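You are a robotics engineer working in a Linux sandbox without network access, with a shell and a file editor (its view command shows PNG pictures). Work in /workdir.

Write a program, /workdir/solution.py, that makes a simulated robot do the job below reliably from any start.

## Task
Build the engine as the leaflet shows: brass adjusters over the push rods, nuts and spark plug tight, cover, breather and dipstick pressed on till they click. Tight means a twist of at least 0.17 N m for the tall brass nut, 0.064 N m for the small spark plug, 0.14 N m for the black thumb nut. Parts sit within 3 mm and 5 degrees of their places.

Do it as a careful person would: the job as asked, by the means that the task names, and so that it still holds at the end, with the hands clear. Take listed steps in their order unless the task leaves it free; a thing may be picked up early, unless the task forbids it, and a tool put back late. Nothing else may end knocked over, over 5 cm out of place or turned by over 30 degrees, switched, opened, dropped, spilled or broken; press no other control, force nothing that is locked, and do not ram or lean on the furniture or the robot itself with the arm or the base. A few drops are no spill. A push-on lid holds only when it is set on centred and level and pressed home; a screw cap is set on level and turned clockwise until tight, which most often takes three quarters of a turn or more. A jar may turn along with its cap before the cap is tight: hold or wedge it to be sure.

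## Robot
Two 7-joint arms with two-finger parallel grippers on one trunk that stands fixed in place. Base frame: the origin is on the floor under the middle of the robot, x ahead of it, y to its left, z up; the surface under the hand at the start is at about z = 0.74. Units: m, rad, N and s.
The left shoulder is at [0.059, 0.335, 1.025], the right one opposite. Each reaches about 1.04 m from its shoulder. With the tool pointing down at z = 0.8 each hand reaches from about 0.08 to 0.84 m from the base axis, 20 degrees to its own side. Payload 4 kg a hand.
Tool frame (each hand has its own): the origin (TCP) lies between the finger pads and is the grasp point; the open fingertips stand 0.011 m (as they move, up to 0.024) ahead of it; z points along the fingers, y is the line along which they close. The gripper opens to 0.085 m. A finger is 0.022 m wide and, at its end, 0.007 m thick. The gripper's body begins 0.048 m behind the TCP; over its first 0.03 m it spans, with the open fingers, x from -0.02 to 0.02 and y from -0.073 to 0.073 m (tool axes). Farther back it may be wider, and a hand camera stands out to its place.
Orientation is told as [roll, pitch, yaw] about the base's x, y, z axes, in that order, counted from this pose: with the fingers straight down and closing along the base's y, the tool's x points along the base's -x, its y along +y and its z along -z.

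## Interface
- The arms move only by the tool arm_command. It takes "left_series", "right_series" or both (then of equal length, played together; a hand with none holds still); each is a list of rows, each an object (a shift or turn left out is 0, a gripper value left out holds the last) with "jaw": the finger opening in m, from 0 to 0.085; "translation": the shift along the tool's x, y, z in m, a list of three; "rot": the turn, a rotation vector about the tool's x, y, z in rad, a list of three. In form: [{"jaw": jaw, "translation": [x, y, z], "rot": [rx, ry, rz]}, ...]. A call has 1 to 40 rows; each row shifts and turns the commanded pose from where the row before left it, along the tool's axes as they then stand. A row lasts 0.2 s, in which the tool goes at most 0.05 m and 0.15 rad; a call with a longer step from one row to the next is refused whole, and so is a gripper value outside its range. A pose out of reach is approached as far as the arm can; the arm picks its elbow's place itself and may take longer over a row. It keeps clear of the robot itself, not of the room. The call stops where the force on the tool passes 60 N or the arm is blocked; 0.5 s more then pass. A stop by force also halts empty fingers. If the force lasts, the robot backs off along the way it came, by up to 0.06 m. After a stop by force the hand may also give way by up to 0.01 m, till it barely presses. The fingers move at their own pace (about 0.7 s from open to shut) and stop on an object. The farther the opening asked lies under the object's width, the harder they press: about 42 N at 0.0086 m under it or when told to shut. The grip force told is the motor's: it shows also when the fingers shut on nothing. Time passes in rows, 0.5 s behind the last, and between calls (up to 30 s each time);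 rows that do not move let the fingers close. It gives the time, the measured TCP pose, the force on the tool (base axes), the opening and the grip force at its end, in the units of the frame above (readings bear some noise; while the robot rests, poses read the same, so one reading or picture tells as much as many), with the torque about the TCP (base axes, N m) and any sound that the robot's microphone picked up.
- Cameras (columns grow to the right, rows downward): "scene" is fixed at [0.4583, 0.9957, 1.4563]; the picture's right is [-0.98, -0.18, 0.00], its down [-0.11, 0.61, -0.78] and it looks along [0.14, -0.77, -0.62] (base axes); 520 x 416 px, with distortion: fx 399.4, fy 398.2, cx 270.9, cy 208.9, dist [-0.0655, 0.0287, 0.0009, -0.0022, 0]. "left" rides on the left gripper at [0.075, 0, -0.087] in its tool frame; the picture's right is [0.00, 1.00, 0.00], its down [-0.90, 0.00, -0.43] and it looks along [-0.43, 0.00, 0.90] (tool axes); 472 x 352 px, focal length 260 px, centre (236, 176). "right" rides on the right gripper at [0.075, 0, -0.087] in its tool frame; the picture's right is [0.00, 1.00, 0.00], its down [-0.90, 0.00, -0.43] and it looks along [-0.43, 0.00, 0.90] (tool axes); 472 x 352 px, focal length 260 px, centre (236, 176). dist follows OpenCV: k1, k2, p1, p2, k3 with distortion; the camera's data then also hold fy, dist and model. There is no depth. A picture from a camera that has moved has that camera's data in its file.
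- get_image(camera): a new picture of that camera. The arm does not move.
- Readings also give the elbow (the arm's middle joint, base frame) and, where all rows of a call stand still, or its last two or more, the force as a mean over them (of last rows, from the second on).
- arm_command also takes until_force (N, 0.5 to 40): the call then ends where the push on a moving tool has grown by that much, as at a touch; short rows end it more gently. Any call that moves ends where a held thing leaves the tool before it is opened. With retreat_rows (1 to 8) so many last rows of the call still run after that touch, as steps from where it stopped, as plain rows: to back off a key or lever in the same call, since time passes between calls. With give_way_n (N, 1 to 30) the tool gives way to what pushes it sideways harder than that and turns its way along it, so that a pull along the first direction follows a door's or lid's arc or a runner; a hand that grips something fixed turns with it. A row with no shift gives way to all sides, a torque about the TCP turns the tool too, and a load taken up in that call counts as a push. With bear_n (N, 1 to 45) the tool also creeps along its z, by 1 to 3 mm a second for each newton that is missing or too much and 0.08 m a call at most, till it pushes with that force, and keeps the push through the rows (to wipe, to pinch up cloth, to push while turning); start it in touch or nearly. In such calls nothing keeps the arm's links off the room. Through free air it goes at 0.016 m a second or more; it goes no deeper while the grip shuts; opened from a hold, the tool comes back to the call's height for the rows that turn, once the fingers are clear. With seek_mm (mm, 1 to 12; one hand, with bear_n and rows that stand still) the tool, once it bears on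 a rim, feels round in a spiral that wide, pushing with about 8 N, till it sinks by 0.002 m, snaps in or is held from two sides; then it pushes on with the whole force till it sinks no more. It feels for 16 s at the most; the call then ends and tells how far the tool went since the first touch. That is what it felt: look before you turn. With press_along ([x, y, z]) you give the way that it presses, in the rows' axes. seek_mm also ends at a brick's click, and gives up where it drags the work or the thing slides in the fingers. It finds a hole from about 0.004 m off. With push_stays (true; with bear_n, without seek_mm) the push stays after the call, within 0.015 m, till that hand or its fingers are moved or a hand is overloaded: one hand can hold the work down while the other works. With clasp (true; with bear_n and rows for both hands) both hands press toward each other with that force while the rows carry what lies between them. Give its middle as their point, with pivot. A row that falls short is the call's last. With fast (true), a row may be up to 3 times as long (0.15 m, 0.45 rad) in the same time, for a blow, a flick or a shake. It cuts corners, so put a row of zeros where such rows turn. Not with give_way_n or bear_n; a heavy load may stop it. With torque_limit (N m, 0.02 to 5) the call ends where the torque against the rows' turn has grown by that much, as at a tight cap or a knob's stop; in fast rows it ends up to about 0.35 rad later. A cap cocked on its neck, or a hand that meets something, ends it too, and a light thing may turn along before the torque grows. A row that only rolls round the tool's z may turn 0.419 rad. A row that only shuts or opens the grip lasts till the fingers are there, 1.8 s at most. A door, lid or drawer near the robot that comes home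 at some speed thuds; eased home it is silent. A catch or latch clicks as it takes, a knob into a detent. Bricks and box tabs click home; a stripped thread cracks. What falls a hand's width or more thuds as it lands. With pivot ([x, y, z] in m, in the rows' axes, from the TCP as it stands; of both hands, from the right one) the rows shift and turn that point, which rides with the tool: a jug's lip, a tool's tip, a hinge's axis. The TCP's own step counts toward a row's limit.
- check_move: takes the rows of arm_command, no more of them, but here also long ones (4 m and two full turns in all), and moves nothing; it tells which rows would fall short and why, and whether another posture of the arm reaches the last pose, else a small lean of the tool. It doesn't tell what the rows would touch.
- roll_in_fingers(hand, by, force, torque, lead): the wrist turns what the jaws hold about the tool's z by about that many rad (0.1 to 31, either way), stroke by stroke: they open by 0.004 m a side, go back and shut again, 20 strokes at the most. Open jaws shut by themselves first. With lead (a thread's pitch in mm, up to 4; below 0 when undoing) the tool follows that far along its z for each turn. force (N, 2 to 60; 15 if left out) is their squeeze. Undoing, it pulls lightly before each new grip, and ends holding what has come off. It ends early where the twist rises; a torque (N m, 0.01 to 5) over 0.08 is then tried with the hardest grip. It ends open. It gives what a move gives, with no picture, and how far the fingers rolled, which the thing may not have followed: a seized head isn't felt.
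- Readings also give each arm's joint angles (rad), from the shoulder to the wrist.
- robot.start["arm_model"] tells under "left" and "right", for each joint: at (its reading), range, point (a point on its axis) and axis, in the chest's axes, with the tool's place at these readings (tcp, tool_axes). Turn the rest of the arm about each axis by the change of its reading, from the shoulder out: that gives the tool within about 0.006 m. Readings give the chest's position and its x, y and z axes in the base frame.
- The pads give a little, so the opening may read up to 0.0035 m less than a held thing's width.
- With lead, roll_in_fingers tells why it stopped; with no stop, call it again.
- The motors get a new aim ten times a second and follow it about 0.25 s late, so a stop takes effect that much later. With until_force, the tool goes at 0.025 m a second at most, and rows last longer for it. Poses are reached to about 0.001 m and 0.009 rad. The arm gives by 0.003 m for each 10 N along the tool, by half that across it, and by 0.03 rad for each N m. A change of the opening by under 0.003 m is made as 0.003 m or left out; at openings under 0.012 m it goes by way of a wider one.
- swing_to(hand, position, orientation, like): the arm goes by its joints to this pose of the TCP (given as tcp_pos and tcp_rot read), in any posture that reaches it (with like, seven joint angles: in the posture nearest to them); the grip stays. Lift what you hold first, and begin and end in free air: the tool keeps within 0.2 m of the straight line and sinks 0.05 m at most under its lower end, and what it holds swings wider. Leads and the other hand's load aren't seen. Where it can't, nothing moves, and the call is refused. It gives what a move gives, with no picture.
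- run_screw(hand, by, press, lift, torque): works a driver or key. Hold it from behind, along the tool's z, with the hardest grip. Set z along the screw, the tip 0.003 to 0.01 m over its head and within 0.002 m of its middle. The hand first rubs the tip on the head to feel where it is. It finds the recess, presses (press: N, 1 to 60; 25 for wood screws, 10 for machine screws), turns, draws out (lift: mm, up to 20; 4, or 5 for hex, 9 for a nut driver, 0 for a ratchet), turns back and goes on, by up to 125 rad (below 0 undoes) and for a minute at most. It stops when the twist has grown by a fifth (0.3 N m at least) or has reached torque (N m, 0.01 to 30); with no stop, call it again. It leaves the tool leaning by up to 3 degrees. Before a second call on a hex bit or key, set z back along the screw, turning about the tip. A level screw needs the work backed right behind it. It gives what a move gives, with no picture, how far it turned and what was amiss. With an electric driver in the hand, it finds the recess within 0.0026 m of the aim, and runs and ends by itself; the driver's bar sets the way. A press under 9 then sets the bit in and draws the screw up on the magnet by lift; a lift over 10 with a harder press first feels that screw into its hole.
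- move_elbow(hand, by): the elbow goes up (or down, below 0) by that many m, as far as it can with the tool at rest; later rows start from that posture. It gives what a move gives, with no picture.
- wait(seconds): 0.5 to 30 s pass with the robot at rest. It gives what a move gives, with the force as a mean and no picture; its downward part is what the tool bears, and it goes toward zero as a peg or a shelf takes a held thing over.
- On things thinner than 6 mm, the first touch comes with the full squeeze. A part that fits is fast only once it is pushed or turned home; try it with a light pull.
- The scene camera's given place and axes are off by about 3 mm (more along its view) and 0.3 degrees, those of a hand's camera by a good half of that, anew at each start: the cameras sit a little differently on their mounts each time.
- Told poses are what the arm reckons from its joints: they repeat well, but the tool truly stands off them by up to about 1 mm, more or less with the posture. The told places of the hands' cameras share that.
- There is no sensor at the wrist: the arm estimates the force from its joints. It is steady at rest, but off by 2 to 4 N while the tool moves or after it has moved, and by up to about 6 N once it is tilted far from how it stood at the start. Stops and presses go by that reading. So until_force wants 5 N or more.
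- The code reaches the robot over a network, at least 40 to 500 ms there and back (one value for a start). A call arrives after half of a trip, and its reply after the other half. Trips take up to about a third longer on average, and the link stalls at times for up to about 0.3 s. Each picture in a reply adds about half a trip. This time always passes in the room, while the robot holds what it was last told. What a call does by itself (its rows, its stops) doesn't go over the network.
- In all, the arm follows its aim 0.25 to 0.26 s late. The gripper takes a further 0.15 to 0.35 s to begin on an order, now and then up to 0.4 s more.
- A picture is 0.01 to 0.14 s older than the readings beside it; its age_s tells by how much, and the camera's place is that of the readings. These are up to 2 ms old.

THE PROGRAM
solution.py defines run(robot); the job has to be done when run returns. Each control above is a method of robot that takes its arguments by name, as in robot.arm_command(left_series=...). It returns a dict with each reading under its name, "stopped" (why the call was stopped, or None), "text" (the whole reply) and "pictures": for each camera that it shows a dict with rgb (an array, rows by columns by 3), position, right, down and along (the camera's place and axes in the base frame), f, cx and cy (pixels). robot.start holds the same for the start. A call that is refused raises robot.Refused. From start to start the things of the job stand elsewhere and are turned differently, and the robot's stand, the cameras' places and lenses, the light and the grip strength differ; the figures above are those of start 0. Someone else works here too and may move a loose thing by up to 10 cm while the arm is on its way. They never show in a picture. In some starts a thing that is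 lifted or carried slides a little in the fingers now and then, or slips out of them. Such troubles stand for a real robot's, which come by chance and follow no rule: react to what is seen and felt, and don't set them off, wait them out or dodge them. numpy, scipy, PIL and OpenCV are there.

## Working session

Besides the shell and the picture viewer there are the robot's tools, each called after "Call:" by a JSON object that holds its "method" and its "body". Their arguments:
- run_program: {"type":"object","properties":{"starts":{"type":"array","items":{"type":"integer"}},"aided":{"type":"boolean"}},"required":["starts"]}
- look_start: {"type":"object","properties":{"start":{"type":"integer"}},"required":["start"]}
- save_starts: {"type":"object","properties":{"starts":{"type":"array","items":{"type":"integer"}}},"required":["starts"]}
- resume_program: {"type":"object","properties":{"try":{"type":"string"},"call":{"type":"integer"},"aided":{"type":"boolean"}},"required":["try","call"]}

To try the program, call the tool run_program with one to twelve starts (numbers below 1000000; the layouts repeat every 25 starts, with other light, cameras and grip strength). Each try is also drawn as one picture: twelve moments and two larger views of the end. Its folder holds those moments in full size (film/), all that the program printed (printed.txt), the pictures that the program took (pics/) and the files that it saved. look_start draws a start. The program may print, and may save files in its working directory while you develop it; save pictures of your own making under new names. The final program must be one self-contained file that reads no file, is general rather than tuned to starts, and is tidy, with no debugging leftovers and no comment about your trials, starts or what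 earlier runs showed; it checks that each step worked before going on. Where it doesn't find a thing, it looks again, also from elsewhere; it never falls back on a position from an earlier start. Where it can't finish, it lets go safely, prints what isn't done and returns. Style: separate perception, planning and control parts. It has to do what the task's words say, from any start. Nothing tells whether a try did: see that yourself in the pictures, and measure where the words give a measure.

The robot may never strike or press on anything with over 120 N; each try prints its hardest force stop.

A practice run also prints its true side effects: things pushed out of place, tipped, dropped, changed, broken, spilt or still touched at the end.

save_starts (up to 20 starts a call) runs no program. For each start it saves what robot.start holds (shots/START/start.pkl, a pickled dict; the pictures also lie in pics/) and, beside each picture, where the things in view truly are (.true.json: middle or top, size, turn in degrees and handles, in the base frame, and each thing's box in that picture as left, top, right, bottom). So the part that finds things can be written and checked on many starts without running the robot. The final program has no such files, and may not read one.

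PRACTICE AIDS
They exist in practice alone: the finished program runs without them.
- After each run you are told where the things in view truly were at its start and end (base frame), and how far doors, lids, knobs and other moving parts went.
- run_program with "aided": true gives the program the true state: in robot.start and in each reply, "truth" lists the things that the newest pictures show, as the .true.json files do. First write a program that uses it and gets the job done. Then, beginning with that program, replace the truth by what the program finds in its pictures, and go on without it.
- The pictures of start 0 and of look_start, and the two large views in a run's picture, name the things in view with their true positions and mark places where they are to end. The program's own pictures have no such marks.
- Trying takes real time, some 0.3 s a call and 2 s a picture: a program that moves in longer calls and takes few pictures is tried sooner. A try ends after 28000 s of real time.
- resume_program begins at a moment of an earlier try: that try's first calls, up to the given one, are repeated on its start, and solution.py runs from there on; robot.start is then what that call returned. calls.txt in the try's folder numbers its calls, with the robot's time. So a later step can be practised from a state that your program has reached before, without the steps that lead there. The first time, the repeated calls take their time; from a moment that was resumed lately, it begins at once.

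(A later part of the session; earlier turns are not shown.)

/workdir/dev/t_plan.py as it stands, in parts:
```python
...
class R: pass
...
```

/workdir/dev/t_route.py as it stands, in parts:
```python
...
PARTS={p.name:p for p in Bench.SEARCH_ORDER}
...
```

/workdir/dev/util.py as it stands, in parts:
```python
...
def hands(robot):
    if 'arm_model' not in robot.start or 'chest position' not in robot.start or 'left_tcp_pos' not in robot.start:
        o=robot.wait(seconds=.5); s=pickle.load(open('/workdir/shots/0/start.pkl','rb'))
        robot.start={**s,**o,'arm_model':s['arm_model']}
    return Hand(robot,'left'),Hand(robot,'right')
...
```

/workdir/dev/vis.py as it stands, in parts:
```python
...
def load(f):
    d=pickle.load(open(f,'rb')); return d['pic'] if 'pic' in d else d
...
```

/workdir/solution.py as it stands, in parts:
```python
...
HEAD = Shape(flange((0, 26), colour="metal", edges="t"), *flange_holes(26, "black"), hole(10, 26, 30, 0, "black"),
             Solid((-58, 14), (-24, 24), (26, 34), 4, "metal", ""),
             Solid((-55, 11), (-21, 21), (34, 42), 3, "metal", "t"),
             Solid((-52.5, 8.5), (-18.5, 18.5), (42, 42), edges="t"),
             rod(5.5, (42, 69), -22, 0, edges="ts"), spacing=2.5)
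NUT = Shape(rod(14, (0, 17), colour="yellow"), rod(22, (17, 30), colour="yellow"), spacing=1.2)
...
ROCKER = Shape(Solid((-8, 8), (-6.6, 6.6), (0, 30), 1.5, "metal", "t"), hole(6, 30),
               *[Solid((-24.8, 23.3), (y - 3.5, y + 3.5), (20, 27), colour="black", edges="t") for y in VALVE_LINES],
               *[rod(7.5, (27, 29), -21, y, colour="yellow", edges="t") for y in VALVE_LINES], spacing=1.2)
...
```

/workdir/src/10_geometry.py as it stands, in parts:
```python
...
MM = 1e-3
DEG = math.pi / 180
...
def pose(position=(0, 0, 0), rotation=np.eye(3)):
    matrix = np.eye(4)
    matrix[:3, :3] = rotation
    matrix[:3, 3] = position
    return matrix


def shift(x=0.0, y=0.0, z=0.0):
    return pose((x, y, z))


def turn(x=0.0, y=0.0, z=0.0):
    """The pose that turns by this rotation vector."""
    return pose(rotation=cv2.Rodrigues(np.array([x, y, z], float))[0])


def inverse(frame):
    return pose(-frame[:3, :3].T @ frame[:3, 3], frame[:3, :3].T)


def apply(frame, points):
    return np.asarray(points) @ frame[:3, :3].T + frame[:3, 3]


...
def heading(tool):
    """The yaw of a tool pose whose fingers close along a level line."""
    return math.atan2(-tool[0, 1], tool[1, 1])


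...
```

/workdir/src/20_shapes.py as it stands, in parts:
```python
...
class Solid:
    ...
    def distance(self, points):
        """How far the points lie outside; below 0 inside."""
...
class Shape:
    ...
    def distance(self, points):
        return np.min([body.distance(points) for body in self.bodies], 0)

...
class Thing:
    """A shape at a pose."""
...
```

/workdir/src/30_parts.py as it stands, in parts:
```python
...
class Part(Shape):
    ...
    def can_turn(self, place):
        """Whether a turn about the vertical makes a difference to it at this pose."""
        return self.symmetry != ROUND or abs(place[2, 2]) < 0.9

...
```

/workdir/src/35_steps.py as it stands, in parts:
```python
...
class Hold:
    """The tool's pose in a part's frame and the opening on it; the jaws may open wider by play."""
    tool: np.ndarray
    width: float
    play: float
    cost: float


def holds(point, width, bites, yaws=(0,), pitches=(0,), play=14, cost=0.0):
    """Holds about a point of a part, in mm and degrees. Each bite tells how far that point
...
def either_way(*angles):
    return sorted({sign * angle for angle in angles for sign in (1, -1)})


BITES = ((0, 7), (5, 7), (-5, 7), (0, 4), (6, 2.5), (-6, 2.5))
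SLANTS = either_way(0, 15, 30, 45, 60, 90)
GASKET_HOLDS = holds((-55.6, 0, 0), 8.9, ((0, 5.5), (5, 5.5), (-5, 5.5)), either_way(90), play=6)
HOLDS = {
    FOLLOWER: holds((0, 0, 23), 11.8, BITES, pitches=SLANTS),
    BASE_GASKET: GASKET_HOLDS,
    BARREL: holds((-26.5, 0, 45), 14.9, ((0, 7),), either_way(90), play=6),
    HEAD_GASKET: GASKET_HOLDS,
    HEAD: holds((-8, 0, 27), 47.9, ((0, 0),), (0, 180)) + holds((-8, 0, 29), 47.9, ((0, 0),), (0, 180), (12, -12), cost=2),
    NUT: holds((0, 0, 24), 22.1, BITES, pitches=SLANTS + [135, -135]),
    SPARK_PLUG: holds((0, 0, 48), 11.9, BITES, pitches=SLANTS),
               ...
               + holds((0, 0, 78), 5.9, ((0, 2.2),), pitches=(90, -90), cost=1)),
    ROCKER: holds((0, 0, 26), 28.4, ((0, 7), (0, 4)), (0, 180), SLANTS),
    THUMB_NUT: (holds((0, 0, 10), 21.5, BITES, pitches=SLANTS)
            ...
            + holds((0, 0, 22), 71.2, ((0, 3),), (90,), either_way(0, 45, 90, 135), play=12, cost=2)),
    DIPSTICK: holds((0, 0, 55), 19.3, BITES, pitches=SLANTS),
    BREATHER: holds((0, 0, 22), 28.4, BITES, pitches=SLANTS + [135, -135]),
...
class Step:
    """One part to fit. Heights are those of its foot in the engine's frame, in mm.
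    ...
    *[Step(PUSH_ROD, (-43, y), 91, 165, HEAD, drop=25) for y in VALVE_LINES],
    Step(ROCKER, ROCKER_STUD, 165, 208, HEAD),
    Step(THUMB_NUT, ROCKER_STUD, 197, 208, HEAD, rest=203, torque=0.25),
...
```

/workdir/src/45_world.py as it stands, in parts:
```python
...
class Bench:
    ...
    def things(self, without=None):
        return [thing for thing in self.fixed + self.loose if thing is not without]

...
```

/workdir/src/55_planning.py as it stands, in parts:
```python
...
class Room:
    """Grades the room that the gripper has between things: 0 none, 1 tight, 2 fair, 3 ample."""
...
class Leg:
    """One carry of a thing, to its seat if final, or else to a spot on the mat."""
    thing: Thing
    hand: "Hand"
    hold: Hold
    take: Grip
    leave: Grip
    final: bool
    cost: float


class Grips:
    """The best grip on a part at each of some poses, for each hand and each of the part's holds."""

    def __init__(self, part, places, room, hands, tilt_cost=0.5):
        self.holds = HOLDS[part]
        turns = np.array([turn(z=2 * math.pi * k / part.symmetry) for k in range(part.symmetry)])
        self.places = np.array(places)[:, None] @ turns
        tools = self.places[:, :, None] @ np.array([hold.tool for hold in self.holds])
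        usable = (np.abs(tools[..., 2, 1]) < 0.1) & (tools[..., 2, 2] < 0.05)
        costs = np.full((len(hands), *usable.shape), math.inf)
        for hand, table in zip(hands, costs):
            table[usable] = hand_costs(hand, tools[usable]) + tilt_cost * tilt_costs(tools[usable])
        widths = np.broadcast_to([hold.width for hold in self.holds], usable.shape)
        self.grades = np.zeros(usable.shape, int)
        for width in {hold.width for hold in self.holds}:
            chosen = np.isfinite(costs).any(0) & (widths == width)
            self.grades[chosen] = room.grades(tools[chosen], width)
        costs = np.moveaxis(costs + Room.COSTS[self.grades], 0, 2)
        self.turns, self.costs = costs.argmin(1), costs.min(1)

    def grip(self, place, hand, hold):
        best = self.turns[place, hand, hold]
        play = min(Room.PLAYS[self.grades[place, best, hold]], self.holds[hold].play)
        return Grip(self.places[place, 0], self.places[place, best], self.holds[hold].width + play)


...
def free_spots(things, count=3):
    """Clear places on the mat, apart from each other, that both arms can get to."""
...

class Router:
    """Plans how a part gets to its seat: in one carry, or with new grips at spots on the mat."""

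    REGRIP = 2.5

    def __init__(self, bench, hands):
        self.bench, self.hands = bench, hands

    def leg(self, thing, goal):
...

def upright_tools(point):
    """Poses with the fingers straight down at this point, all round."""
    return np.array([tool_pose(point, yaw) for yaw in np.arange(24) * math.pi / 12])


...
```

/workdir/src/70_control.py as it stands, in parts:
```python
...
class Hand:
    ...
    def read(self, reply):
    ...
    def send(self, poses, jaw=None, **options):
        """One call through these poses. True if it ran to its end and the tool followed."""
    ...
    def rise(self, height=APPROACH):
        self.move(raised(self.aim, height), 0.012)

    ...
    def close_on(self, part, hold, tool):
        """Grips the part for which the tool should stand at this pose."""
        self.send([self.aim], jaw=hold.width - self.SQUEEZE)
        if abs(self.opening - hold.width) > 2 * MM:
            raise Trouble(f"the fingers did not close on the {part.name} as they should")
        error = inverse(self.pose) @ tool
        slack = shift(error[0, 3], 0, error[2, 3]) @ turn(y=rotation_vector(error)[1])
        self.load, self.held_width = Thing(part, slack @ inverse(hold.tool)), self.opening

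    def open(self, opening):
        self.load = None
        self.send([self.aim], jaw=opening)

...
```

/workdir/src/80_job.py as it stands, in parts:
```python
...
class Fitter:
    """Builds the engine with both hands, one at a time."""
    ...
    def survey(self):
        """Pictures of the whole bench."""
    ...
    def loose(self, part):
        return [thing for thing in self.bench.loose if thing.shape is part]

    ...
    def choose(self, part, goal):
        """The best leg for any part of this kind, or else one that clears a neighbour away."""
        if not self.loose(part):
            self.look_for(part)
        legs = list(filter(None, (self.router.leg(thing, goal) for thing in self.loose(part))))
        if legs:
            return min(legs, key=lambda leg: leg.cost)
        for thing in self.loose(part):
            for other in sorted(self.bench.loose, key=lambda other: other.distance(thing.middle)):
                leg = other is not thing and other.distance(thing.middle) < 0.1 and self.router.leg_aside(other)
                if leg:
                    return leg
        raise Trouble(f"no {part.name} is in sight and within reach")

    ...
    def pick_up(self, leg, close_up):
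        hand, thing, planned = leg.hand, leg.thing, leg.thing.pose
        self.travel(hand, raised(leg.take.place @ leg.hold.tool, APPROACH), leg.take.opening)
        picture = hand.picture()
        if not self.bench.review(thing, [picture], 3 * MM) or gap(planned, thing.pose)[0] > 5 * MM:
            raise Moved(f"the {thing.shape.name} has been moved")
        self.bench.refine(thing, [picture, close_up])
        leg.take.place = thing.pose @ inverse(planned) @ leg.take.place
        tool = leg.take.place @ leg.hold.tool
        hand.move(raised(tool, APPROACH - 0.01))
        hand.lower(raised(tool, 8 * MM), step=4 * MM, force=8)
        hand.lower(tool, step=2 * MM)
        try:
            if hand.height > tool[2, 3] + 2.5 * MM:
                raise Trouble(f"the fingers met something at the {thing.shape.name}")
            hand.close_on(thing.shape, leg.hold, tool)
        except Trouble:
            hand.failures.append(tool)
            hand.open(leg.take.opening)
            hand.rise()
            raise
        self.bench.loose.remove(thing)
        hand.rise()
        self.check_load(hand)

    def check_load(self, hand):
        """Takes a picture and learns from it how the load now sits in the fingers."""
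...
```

```bash
cd /workdir && python3 - <<'E'
p='/workdir/src/35_steps.py'; s=open(p).read()
s=s.replace("ROCKER: holds((0, 0, 26), 28.4, ((0, 7), (0, 4)), (0, 180), SLANTS),","ROCKER: holds((0, 0, 26), 28.4, ((0, 7), (0, 4), (7, 6), (-7, 6)), (0, 180), SLANTS),")
s=s.replace("Step(ROCKER, ROCKER_STUD, 165, 208, HEAD),","Step(ROCKER, ROCKER_STUD, 165, 208, HEAD, drop=4),")
open(p,'w').write(s)
E
cat > /tmp/d.py <<'E'
exec(open('/workdir/dev/t_route.py').read().split("for s in map")[0])
for s in (100,111):
    r=R(); r.start=survey(s)[0]; f=Fitter(r); B=f.bench
    for n,P in pickle.load(open(f'/tmp/bench{s}.pkl','rb')): (B.fixed if PARTS[n] in B.FIXTURES else B.loose).append(Thing(PARTS[n],P))
    for t in f.loose(NUT):
        room=Room(B.things(t)); g=Grips(NUT,[t.pose],room,f.hands); c=g.costs[0]
        near=sorted((round(o.distance(t.middle)*1e3),o.shape.name) for o in B.things(t))[:3]
        print(s,(t.middle*1e3).round(),round(heading(t.pose)/DEG),near,[(h,'%d'%np.degrees(np.arctan2(-H.tool[0,2],-H.tool[2,2]))) for h in (0,1) for k,H in enumerate(HOLDS[NUT]) if np.isfinite(c[h,k])].__len__(),{(h,'%d'%np.degrees(np.arctan2(-H.tool[0,2],-H.tool[2,2]))) for h in (0,1) for k,H in enumerate(HOLDS[NUT]) if np.isfinite(c[h,k])})
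E
python3 /tmp/d.py
```

```text
100 [ 635. -403.  751.] -138 [(76, 'rack'), (82, 'rocker'), (135, 'push rod')] 22 {(0, '-59'), (0, '90'), (0, '-135'), (0, '59'), (0, '135'), (0, '-90')}
100 [ 586. -216.  751.] 94 [(87, 'cam follower'), (89, 'rocker'), (93, 'rack')] 30 {(1, '135'), (0, '45'), (0, '-59'), (0, '90'), (0, '-135'), (0, '-45'), (0, '59'), (0, '135'), (0, '-90'), (1, '-135')}
100 [744. -41. 751.] -145 [(43, 'thumb nut'), (52, 'rocker cover'), (59, 'rack')] 4 {(1, '135'), (1, '-135')}
100 [737.  93. 751.] -177 [(60, 'leaflet'), (82, 'thumb nut'), (98, 'crankcase')] 0 set()
111 [707. 194. 751.] 94 [(42, 'brass nut'), (42, 'cam follower'), (67, 'crankcase')] 14 {(1, '90'), (1, '135'), (1, '-90'), (1, '-135')}
111 [712. 137. 751.] 53 [(42, 'brass nut'), (72, 'crankcase'), (80, 'cam follower')] 25 {(0, '-59'), (1, '-90'), (1, '45'), (1, '-59'), (1, '59'), (1, '90'), (1, '-45')}
111 [ 644. -305.  751.] -162 [(73, 'rack'), (113, 'dipstick'), (126, 'breather')] 6 {(0, '90')}
111 [484. 136. 751.] -56 [(9, 'crankcase'), (183, 'rocker'), (202, 'barrel')] 0 set()
```

```bash
cd /workdir && python3 - <<'E'
p='/workdir/src/35_steps.py'; s=open(p).read()
s=s.replace('''    """The tool's pose in a part's frame and the opening on it; the jaws may open wider by play."""''','''    """The tool's pose in a part's frame and the opening on it; the jaws may open wider by play.
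    In a rough hold the part may turn as the fingers close."""''').replace('''    cost: float


def holds(''','''    cost: float
    rough: bool = False


def holds(''')
s=s.replace("SLANTS = either_way(0, 15, 30, 45, 60, 90)","SLANTS = either_way(0, 15, 30, 45, 60, 75, 90)\nANY_SLANT = SLANTS + either_way(105, 120, 135)")
s=s.replace("SLANTS + [135, -135]","ANY_SLANT")
s=s.replace("DIPSTICK: holds((0, 0, 55), 19.3, BITES, pitches=SLANTS)","DIPSTICK: holds((0, 0, 55), 19.3, BITES, pitches=SLANTS + either_way(105, 120))")
open(p,'w').write(s)
p='/workdir/src/55_planning.py'; s=open(p).read()
i=s.index('class Grips:'); j=s.index('        self.places = np.array(places)')
s=s[:i]+'''class Grips:
    """The best grip on a part at each of some poses, for each hand and each of the holds."""

    def __init__(self, part, holds, places, room, hands, tilt_cost=0.5):
        self.holds, self.hold_costs = holds, np.array([hold.cost for hold in holds])
        turns = np.array([turn(z=2 * math.pi * k / part.symmetry) for k in range(part.symmetry)])
'''+s[j:]
i=s.index('class Router:'); j=s.index('def upright_tools(')
s=s[:i]+'''def rough_holds(thing):
    """Holds across the thing as it lies, from any side, good enough for shifting it."""
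    points, found = apply(thing.pose, thing.shape.skin) - thing.middle, []
    for yaw in np.arange(24) * 15:
        along, across = (points @ turn(z=yaw * DEG)[:3, :2]).T
        low, high = np.percentile(across[np.abs(along) < 12 * MM], (0, 100))
        width = 3 * math.ceil((high - low) / (3 * MM))
        centre = apply(turn(z=yaw * DEG), [0, (low + high) / 2, 0]) + thing.middle
        for pitch, lift in itertools.product(either_way(0, 15, 30, 45), (1.5, 7.5)):
            depth = (-points[:, 2].min() / MM - lift - 11 * abs(math.sin(pitch * DEG))) / math.cos(pitch * DEG)
            if depth > -2 and width < 78:
                hold, = holds(centre / MM, width, ((0, min(depth, 10)),), (yaw,), (pitch,))
                found.append(Hold(inverse(thing.pose) @ hold.tool, hold.width, hold.play, 0.1 * lift, rough=True))
    return found


class Router:
    """Plans how a part gets to its seat: in one carry, or with new grips at spots on the mat."""

    REGRIP = 2.5

    def __init__(self, bench, hands):
        self.bench, self.hands = bench, hands

    def leg(self, thing, goal):
        """The first leg of the cheapest way for the thing to the goal, or None."""
        part, things = thing.shape, self.bench.things(without=thing)
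        room = Room(things)
        taking = Grips(part, HOLDS[part], [thing.pose], room, self.hands)
        if np.isinf(taking.costs.min()):
            return None
        seating = Grips(part, HOLDS[part], [goal], room, self.hands, tilt_cost=1.0)
        direct = self._cheapest(thing, taking, seating, final=True)
        if part in GASKETS or direct and direct.cost < taking.costs.min() + seating.costs.min() + self.REGRIP:
            return direct
        resting = Grips(part, HOLDS[part], self._places(part, part.steady_rests, things), room, self.hands)
        onward = seating.costs[0]
        for _ in range(3):
            remaining = (resting.costs + resting.hold_costs + onward).min((1, 2)) + self.REGRIP
            onward = np.minimum(onward, (resting.costs + remaining[:, None, None]).min(0))
        indirect = self._cheapest(thing, taking, resting, remaining[:, None, None])
        return min(filter(None, (direct, indirect)), key=lambda leg: leg.cost, default=None)

    def leg_aside(self, thing):
        """A leg that takes the thing, lying as it does, to a clear spot, or None."""
        part, room = thing.shape, Room(self.bench.things(without=thing))
        rest = min(part.rests, key=lambda rest: np.linalg.norm(rest[2, :3] - thing.pose[2, :3]))
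        places = self._places(part, [rest], self.bench.things())
        for choice in filter(None, (HOLDS[part], rough_holds(thing))) if part not in GASKETS else ():
            leg = self._cheapest(thing, Grips(part, choice, [thing.pose], room, self.hands),
                                 Grips(part, choice, places, room, self.hands))
            if leg:
                return leg
        return None

    @staticmethod
    def _places(part, rests, things):
        return [shift(*spot) @ turn(z=yaw) @ rest for spot in free_spots(things) for rest in rests
                for yaw in np.arange(12 if part.can_turn(rest) else 1) * math.pi / 6]

    def _cheapest(self, thing, taking, leaving, remaining=0.0, final=False):
        costs = taking.costs + taking.hold_costs + leaving.costs + remaining
        place, hand, hold = np.unravel_index(costs.argmin(), costs.shape)
        if np.isinf(costs.min()):
            return None
        return Leg(thing, self.hands[hand], taking.holds[hold], taking.grip(0, hand, hold),
                   leaving.grip(place, hand, hold), final, costs.min())


'''+s[j:]
open(p,'w').write(s)
p='/workdir/src/80_job.py'; s=open(p).read()
s=s.replace('''        """The best leg for any part of this kind, or else one that clears a neighbour away."""''','''        """The best leg for any part of this kind, or else one that takes it or a neighbour into the open."""''')
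s=s.replace('''                leg = other is not thing and other.distance(thing.middle) < 0.1 and self.router.leg_aside(other)
''','''                leg = other.distance(thing.middle) < 0.1 and self.router.leg_aside(other)
''')
s=s.replace('''        hand.rise()
        self.check_load(hand)
''','''        hand.rise()
        if not leg.hold.rough:
            self.check_load(hand)
''')
open(p,'w').write(s)
p='/workdir/src/70_control.py'; s=open(p).read()
s=s.replace('''        self.send([self.aim], jaw=hold.width - self.SQUEEZE)
        if abs(self.opening - hold.width) > 2 * MM:
''','''        self.send([self.aim], jaw=0 if hold.rough else hold.width - self.SQUEEZE)
        if self.opening < 3 * MM or not hold.rough and abs(self.opening - hold.width) > 2 * MM:
''')
open(p,'w').write(s)
E
export OMP_NUM_THREADS=1 OPENBLAS_NUM_THREADS=1; (python3 dev/t_route.py 100 101 102 103 104 105 > /tmp/a.txt 2>&1 & python3 dev/t_route.py 106 107 108 109 110 111 > /tmp/b.txt 2>&1; wait); cat /tmp/a.txt /tmp/b.txt | sed 's/ p[0-9]*,[0-9]*//g; s/ s[lr][-0-9]*\/0 z[0-9]*//g' | python3 -c "
import sys,re
for l in sys.stdin:
    items=re.split(r' (?=[a-z]{3,4}:)',l.strip()); print(items[0],' '.join(i for i in items[1:] if 'NONE' in i or '!' in i or 'FAIL' in i or max(map(float,re.findall(r'c([0-9.]+)',i) or [9]))>5.5))"
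```

```text
100 13s foll:l(0/0>89/0 c5.9) nut:r(-144/15>0/15 c6.2)r(0/-45>-75/45 c3.2) nut:l(-177/15>0/15 c6.2)l(0/-45>74/45 c3.2) dips:r(-22/0>0/0 c6.8)r(0/-30>-60/59 c4.1) pl29/0
101 13s nut:r(-159/0>-29/0 c6.4)r(150/-45>-75/45 c3.4) nut:l(155/0>-120/0 c10.2)l(59/-45>74/45 c3.3)
102 11s nut:r(135/-30>-74/59 c4.0) FAIL no hand has room to turn the brass nut nut:r(152/0>0/0 c6.2)l(0/-45>75/45 c3.2) plug:r(120/14>-149/14 c0.7) FAIL no hand has room to turn the spark plug cove:r(161/45>-60/45 c7.5)l(29/14>-179/14 c0.6) pl14/0
103 10s nut:l(-144/15>0/15 c6.2)r(0/-45>-75/45 c3.2) dips:r(48/-45>-45/45 c5.8) pl29/0
104 10s gask:!barrell(27/0>0/0 c0.4)NONE
105 9s gask:!barrell(-88/0>0/0 c0.3)l(92/0>90/0 c0.6) dips:r(-106/29>-30/29 c8.4)r(-30/-30>-59/59 c4.1) pl29/0
106 15s foll:l(180/29>-150/29 c7.7) nut:l(174/15>0/15 c6.2)r(0/-45>-60/45 c3.2) nut:r(159/14>149/14 c6.7)r(-30/-45>-75/45 c3.2) nut:l(-172/-15>59/-15 c8.9)l(-120/-45>74/45 c3.4) dips:r(-125/29>-30/29 c7.8)r(-30/-30>-60/59 c4.1) pl29/0
107 12s nut:r(-81/0>0/0 c6.0)r(0/-45>-74/45 c3.2) nut:r(-158/15>0/15 c6.3)l(0/-45>75/45 c3.2)
108 14s gask:!barrell(-74/0>0/0 c0.3)l(-88/0>-90/0 c0.6) nut:l(42/0>0/0 c6.2)r(180/-45>-60/45 c3.4) nut:r(141/29>-30/29 c6.9)r(-30/-45>-75/45 c3.2) nut:l(128/45>29/45 c8.6)l(29/-45>74/45 c3.2)
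109 12s nut:r(144/30>104/-59 c5.6) nut:r(110/45>-59/45 c9.4)r(-59/-45>-75/45 c3.3) nut:l(102/45>29/45 c9.8)l(29/-45>74/45 c3.2) dips:l(131/15>0/15 c8.3)r(0/-30>-60/59 c4.1) pl29/0
110 11s nut:l(163/-15>-29/-15 c11.5)r(150/-45>-75/45 c3.4)
111 9s 
```

```bash
cd /workdir; ls; wc -l src/* dev/*; cat dev/build.sh; cat src/10_geometry.py src/20_shapes.py
```

```text
dev
listtruth.py
pics
runs
shots
solution.py
src
start0
   118 src/10_geometry.py
   225 src/20_shapes.py
    41 src/25_gripper.py
   141 src/30_parts.py
    85 src/35_steps.py
   340 src/40_vision.py
   136 src/45_world.py
    77 src/50_kinematics.py
   324 src/55_planning.py
   157 src/70_control.py
   312 src/80_job.py
    61 dev/ba.py
     2 dev/build.sh
    42 dev/cal_engine.py
     6 dev/crop.py
    16 dev/ex1.py
    11 dev/ex10.py
    16 dev/ex11.py
    13 dev/ex12.py
    13 dev/ex13.py
    19 dev/ex14.py
    14 dev/ex15.py
     8 dev/ex16.py
    13 dev/ex17.py
    34 dev/ex2.py
    14 dev/ex3.py
    22 dev/ex4.py
    18 dev/ex5.py
    12 dev/ex6.py
    34 dev/ex7.py
    20 dev/ex8.py
    14 dev/ex9.py
    53 dev/exlib.py
    19 dev/meas.py
    31 dev/t_detect.py
    20 dev/t_plan.py
    21 dev/t_route.py
     7 dev/t_show.py
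    18 dev/tools.py
    18 dev/truthlib.py
   117 dev/util.py
    58 dev/vis.py
  2720 total
#!/bin/bash
cd /workdir; cat src/*.py "$@" > solution.py; python3 -c "import ast;ast.parse(open('solution.py').read())"
import copy
import itertools
import math
from collections import Counter
from dataclasses import dataclass
from functools import cached_property, lru_cache

import cv2
import numpy as np
from scipy import ndimage
from scipy.spatial.transform import Rotation

# =============================================================================
# Geometry. Poses are 4 x 4 matrices in the base frame; lengths are in metres.
# =============================================================================

MM = 1e-3
DEG = math.pi / 180
UP = np.array([0.0, 0.0, 1.0])
FINGERS_DOWN = np.diag([-1.0, 1.0, -1.0, 1.0])


class Trouble(Exception):
    """A step did not go as planned."""


class Moved(Trouble):
    """A thing is not where it was."""


class Slipped(Trouble):
    """The part has left the fingers."""


def pose(position=(0, 0, 0), rotation=np.eye(3)):
    matrix = np.eye(4)
    matrix[:3, :3] = rotation
    matrix[:3, 3] = position
    return matrix


def shift(x=0.0, y=0.0, z=0.0):
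    return pose((x, y, z))


def turn(x=0.0, y=0.0, z=0.0):
    """The pose that turns by this rotation vector."""
    return pose(rotation=cv2.Rodrigues(np.array([x, y, z], float))[0])


def inverse(frame):
    return pose(-frame[:3, :3].T @ frame[:3, 3], frame[:3, :3].T)


def apply(frame, points):
    return np.asarray(points) @ frame[:3, :3].T + frame[:3, 3]


def unit(vectors):
    return vectors / np.maximum(np.linalg.norm(vectors, axis=-1, keepdims=True), 1e-12)


def wrap(angle, period=2 * math.pi):
    return (angle + period / 2) % period - period / 2


def rotation_vector(frame):
    return Rotation.from_matrix(frame[:3, :3]).as_rotvec()


def yaw_of(frame):
    return math.atan2(frame[1, 0], frame[0, 0])


def heading(tool):
    """The yaw of a tool pose whose fingers close along a level line."""
    return math.atan2(-tool[0, 1], tool[1, 1])


def gap(first, second):
    """The distance and the angle between two poses."""
    step = inverse(first) @ second
    return np.linalg.norm(step[:3, 3]), np.linalg.norm(rotation_vector(step))


def swing(start, end):
    """The shortest rotation vector that takes one direction to another."""
    axis = np.cross(start, end)
    return unit(axis) * math.atan2(np.linalg.norm(axis), np.dot(start, end))


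def tool_pose(position, yaw=0.0, pitch=0.0):
    """Fingers down, turned by yaw; a pitch above 0 points the camera more steeply down."""
    return shift(*position) @ turn(z=yaw) @ turn(y=pitch) @ FINGERS_DOWN


def raised(frame, height):
    return shift(z=height) @ frame


def at_height(frame, z):
    return raised(frame, z - frame[2, 3])


def spun(frame, angle, point):
    """The pose after a turn about the vertical through the point."""
    return shift(*point) @ turn(z=angle) @ shift(*-point) @ frame


def glide(start, end, step=0.045, step_angle=0.14, extra_turns=0):
    """Poses on the straight way to end; z swings the short way while the tool rolls about it."""
    lean = swing(start[:3, 2], end[:3, 2])
    roll = yaw_of(inverse(turn(*lean) @ start) @ end) + 2 * math.pi * extra_turns
    way = end[:3, 3] - start[:3, 3]
    count = max(1, math.ceil(max(np.linalg.norm(way) / step,
                                 math.hypot(np.linalg.norm(lean), roll) / step_angle)))
    return [pose(start[:3, 3] + way * s, (turn(*lean * s) @ start @ turn(z=roll * s))[:3, :3])
            for s in np.arange(1, count + 1) / count]


# =============================================================================
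# Shapes: what the camera looks for and what the hand keeps clear of.
# =============================================================================

# Ranges of log(red / green), log(blue / green) and log(green), each less that of the mat.
COLOURS = {"mat": ((-0.1, 0.11), (-0.12, 0.1), (-0.9, 0.6)),
           "metal": ((0.14, 0.36), (0.03, 0.28), (-9, 9)),
           "mirror": ((-0.1, 0.36), (-0.12, 0.28), (-9, 9)),
           "black": ((0.09, 0.42), (-0.05, 0.32), (-9, -0.4)),
           "slate": ((0.13, 0.31), (0.08, 0.3), (-0.7, -0.1)),
           "white": ((0.15, 0.36), (0, 0.24), (-0.3, 9)),
           "yellow": ((0.26, 0.63), (-9, -0.2), (-9, 9)),
           "wood": ((0.35, 0.58), (-0.4, -0.1), (-0.7, 0.3)),
           "copper": ((0.6, 1.0), (-0.65, -0.18), (-9, 9)),
           "red": ((0.6, 9), (-0.17, 0.35), (-9, 9)),
           "blue": ((-9, 0.1), (0.28, 9), (-9, 9))}
COLOUR_NUMBERS = {name: number for number, name in enumerate(COLOURS)}


def rounded_outline(half, corner):
    """The corners, anticlockwise, of a rectangle with rounded corners; a circle at most."""
    angles = (np.arange(24) + 0.5) * math.pi / 12
    spokes = np.stack([np.cos(angles), np.sin(angles)], 1)
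    if corner == 0:
        return np.sign(spokes[::6]) * half
    return np.sign(spokes) * (np.array(half) - corner) + spokes * corner


def along_outline(outline, spacing):
    """Evenly spread points on a closed outline, with the direction that it runs there."""
    sides = np.roll(outline, -1, 0) - outline
    ends = np.cumsum(np.linalg.norm(sides, axis=1))
    count = max(10, round(ends[-1] / spacing))
    runs = (np.arange(count) + 0.5) * ends[-1] / count
    side = np.searchsorted(ends, runs)
    tangents = unit(sides[side])
    return np.roll(outline, -1, 0)[side] - tangents * (ends[side] - runs)[:, None], tangents


def lifted(flat, z=0.0):
    return np.column_stack([flat, np.broadcast_to(z, len(flat))])


class Solid:
    """A prism along its own z with a rounded rectangle as its section. Sizes are given in mm.

    edges names those that show well: t(op rim), b(ottom rim) and s(ides). With no height
    it is a hole or a mark on a face that looks up.
    """

    def __init__(self, xs, ys, zs, corner=0.0, colour=None, edges="tbs", frame=np.eye(4)):
        bounds = np.array([xs, ys, zs], float) * MM
        self.frame = frame @ shift(*bounds.mean(1))
        self.to_local = inverse(self.frame)
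        self.half = (bounds[:, 1] - bounds[:, 0]) / 2
        self.corner, self.colour, self.edges = corner * MM, colour, edges
        self.outline = rounded_outline(self.half[:2], self.corner)
        sides = unit(np.roll(self.outline, -1, 0) - self.outline)
        self.normals = np.vstack([np.cross(lifted(sides), UP), UP, -UP])
        self.offsets = np.r_[np.sum(self.normals[:-2, :2] * self.outline, 1), self.half[2], self.half[2]]
        self.corners = apply(self.frame, np.vstack([lifted(self.outline, z) for z in (self.half[2], -self.half[2])]))

    def distance(self, points):
        """How far the points lie outside; below 0 inside."""
        beyond = np.abs(apply(self.to_local, points)) - self.half
        flat = beyond[..., :2] + self.corner
        aside = (np.linalg.norm(np.maximum(flat, 0), axis=-1) + np.minimum(flat.max(-1), 0)
                 - self.corner)
        above = beyond[..., 2]
        return (np.hypot(np.maximum(aside, 0), np.maximum(above, 0))
                + np.minimum(np.maximum(aside, above), 0))

    def hides(self, points, eye):
        """Which of the points it hides from the eye."""
        inside = self.offsets - 0.25 * MM
        start = apply(self.to_local, points) @ self.normals.T - inside
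        end = apply(self.to_local, eye) @ self.normals.T - inside
        with np.errstate(divide="ignore", invalid="ignore"):
            crossing = start / (start - end)
        enters = np.where(start > 0, np.where(end < 0, crossing, 2.0), 0.0).max(1)
        leaves = np.where((start <= 0) & (end > 0), crossing, 1.0).min(1)
        return enters < leaves

    def edge_samples(self, spacing):
        """Rows of point, tangent and the normals of the two faces that meet there, and
        whether the edge is a crease, which shows inside the silhouette too."""
        rows = []
        points, tangents = along_outline(self.outline, spacing)
        outward = np.cross(lifted(tangents), UP)
        for name, side in (("t", 1), ("b", -1)):
            if name in self.edges:
                cap = np.tile(UP * side, (len(points), 1))
                rows.append([lifted(points, side * self.half[2]), lifted(tangents),
                             outward if self.half[2] else cap, cap, np.ones(len(points), bool)])
        if "s" in self.edges:
            count, walls = max(1, round(2 * self.half[2] / spacing)), self.normals[:-2]
            for z in ((np.arange(count) + 0.5) * 2 / count - 1) * self.half[2]:
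                rows.append([lifted(self.outline, z), np.tile(UP, (len(walls), 1)), walls,
                             np.roll(walls, 1, 0), np.zeros(len(walls), bool)])
        return [[apply(self.frame, row[0])] + [v @ self.frame[:3, :3].T for v in row[1:4]] + [row[4]]
                for row in rows]

    def face_samples(self, spacing, inset=0.0):
        """Points spread over the surface, at least inset from its edges, and their normals."""
        def spread(half):
            count = max(2, math.ceil(2 * (half - inset) / spacing) + 1)
            return np.linspace(-1, 1, count) * max(half - inset, 0)
        rim, tangents = along_outline(self.outline, spacing)
        points = [lifted(rim, z) for z in spread(self.half[2])] if self.half[2] > inset else []
        normals = [np.cross(lifted(tangents), UP)] * len(points)
        grid = np.array(list(itertools.product(spread(self.half[0]), spread(self.half[1]))))
        grid = grid[(grid @ self.normals[:-2, :2].T <= self.offsets[:-2] - inset + 1e-6).all(1)]
        grid = np.vstack([grid, [[0, 0]]])
        for side in (1, -1) if self.half[2] else (1,):
            points.append(lifted(grid, side * self.half[2]))
            normals.append(np.tile(UP * side, (len(grid), 1)))
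        return apply(self.frame, np.vstack(points)), np.vstack(normals) @ self.frame[:3, :3].T


def rod(diameter, zs, x=0.0, y=0.0, **looks):
    radius = diameter / 2
    return Solid((x - radius, x + radius), (y - radius, y + radius), zs, radius, **looks)


def hole(diameter, z, x=0.0, y=0.0, colour=None):
    return rod(diameter, (z, z), x, y, colour=colour, edges="t")


class Shape:
    """Solids that make up one thing, with samples of its edges and faces."""

    def __init__(self, *solids, spacing=1.5):
        self.solids, self.spacing = solids, spacing * MM
        self.bodies = [solid for solid in solids if solid.half[2] > 0]
        self.hull = np.vstack([body.corners for body in self.bodies])
        self.middle = (self.hull.min(0) + self.hull.max(0)) / 2
        self.radius = np.linalg.norm(self.hull - self.middle, axis=1).max()

    @cached_property
    def edges(self):
        rows = [row for solid in self.solids for row in solid.edge_samples(self.spacing)]
        return [np.concatenate(column) for column in zip(*rows)]

    @cached_property
    def skin(self):
        return np.vstack([body.face_samples(2.5 * MM)[0] for body in self.bodies])

    @cached_property
    def patches(self):
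        """Points on the faces of known colour, with their normals and colours."""
        rows = []
        for solid in filter(lambda solid: solid.colour, self.solids):
            points, normals = solid.face_samples(1.5 * self.spacing, inset=0.8 * self.spacing)
            rows.append((points, normals, np.full(len(points), COLOUR_NUMBERS[solid.colour])))
        points, normals, colours = (np.concatenate(column) for column in zip(*rows))
        bare = self.distance(points + MM * normals) > 0.5 * MM
        for opening in filter(lambda solid: not solid.half[2] and not solid.colour, self.solids):
            bare &= opening.distance(points) > 0.5 * self.spacing
        return points[bare], normals[bare], colours[bare]

    def distance(self, points):
        return np.min([body.distance(points) for body in self.bodies], 0)

    def hides(self, points, eye):
        """Which of the points it hides from the eye."""
        hidden = np.zeros(len(points), bool)
        behind = np.flatnonzero(passes_near(points, eye, self.middle, self.radius))
        for body in self.bodies if len(behind) else ():
            near = behind[passes_near(points[behind], eye, body.frame[:3, 3], np.linalg.norm(body.half))]
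            if len(near):
                hidden[near] |= body.hides(points[near], eye)
        return hidden

    def visible_edges(self, eye):
        """The edge points that show from the eye, and their tangents."""
        points, tangents, first, second, crease = self.edges
        facing = [np.sum(normals * (eye - points), 1) > 0 for normals in (first, second)]
        shown = np.flatnonzero(np.where(crease, facing[0] | facing[1], facing[0] ^ facing[1]))
        shown = shown[~self.hides(points[shown], eye)]
        return points[shown], tangents[shown]

    def visible_patches(self, place, eye, most=60):
        """Some of its coloured points that face the eye when it is at this pose, and their colours.
        Steep metal faces mirror the mat."""
        points, normals, colours = self.patches
        eye = apply(inverse(place), eye)
        facing = some_of(np.flatnonzero(np.sum(normals * unit(eye - points), 1) > 0.4), 4 * most)
        shown = some_of(facing[~self.hides(points[facing], eye)], most)
        mirrors = (colours[shown] == COLOUR_NUMBERS["metal"]) & (normals[shown] @ place[2, :3] < 0.4)
        return apply(place, points[shown]), np.where(mirrors, COLOUR_NUMBERS["mirror"], colours[shown])


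def passes_near(points, eye, centre, radius):
    """Which of the lines from the eye to the points touch the sphere."""
    rays = points - eye
    shares = np.clip(rays @ (centre - eye) / np.einsum("ij,ij->i", rays, rays), 0, 1)
    misses = rays * shares[:, None] - (centre - eye)
    return np.einsum("ij,ij->i", misses, misses) < radius ** 2


def some_of(items, most):
    """At most so many of the items, spread over them without falling into their rhythm."""
    if len(items) <= most:
        return items
    return items[(np.arange(most) * 0.618034 % 1 * len(items)).astype(int)]


@dataclass(eq=False)
class Thing:
    """A shape at a pose."""
    shape: Shape
    pose: np.ndarray

    def distance(self, points):
        return self.shape.distance(apply(inverse(self.pose), points))

    def hides(self, points, eye):
        to_local = inverse(self.pose)
        return self.shape.hides(apply(to_local, points), apply(to_local, eye))

    @property
    def middle(self):
        return apply(self.pose, self.shape.middle)
```

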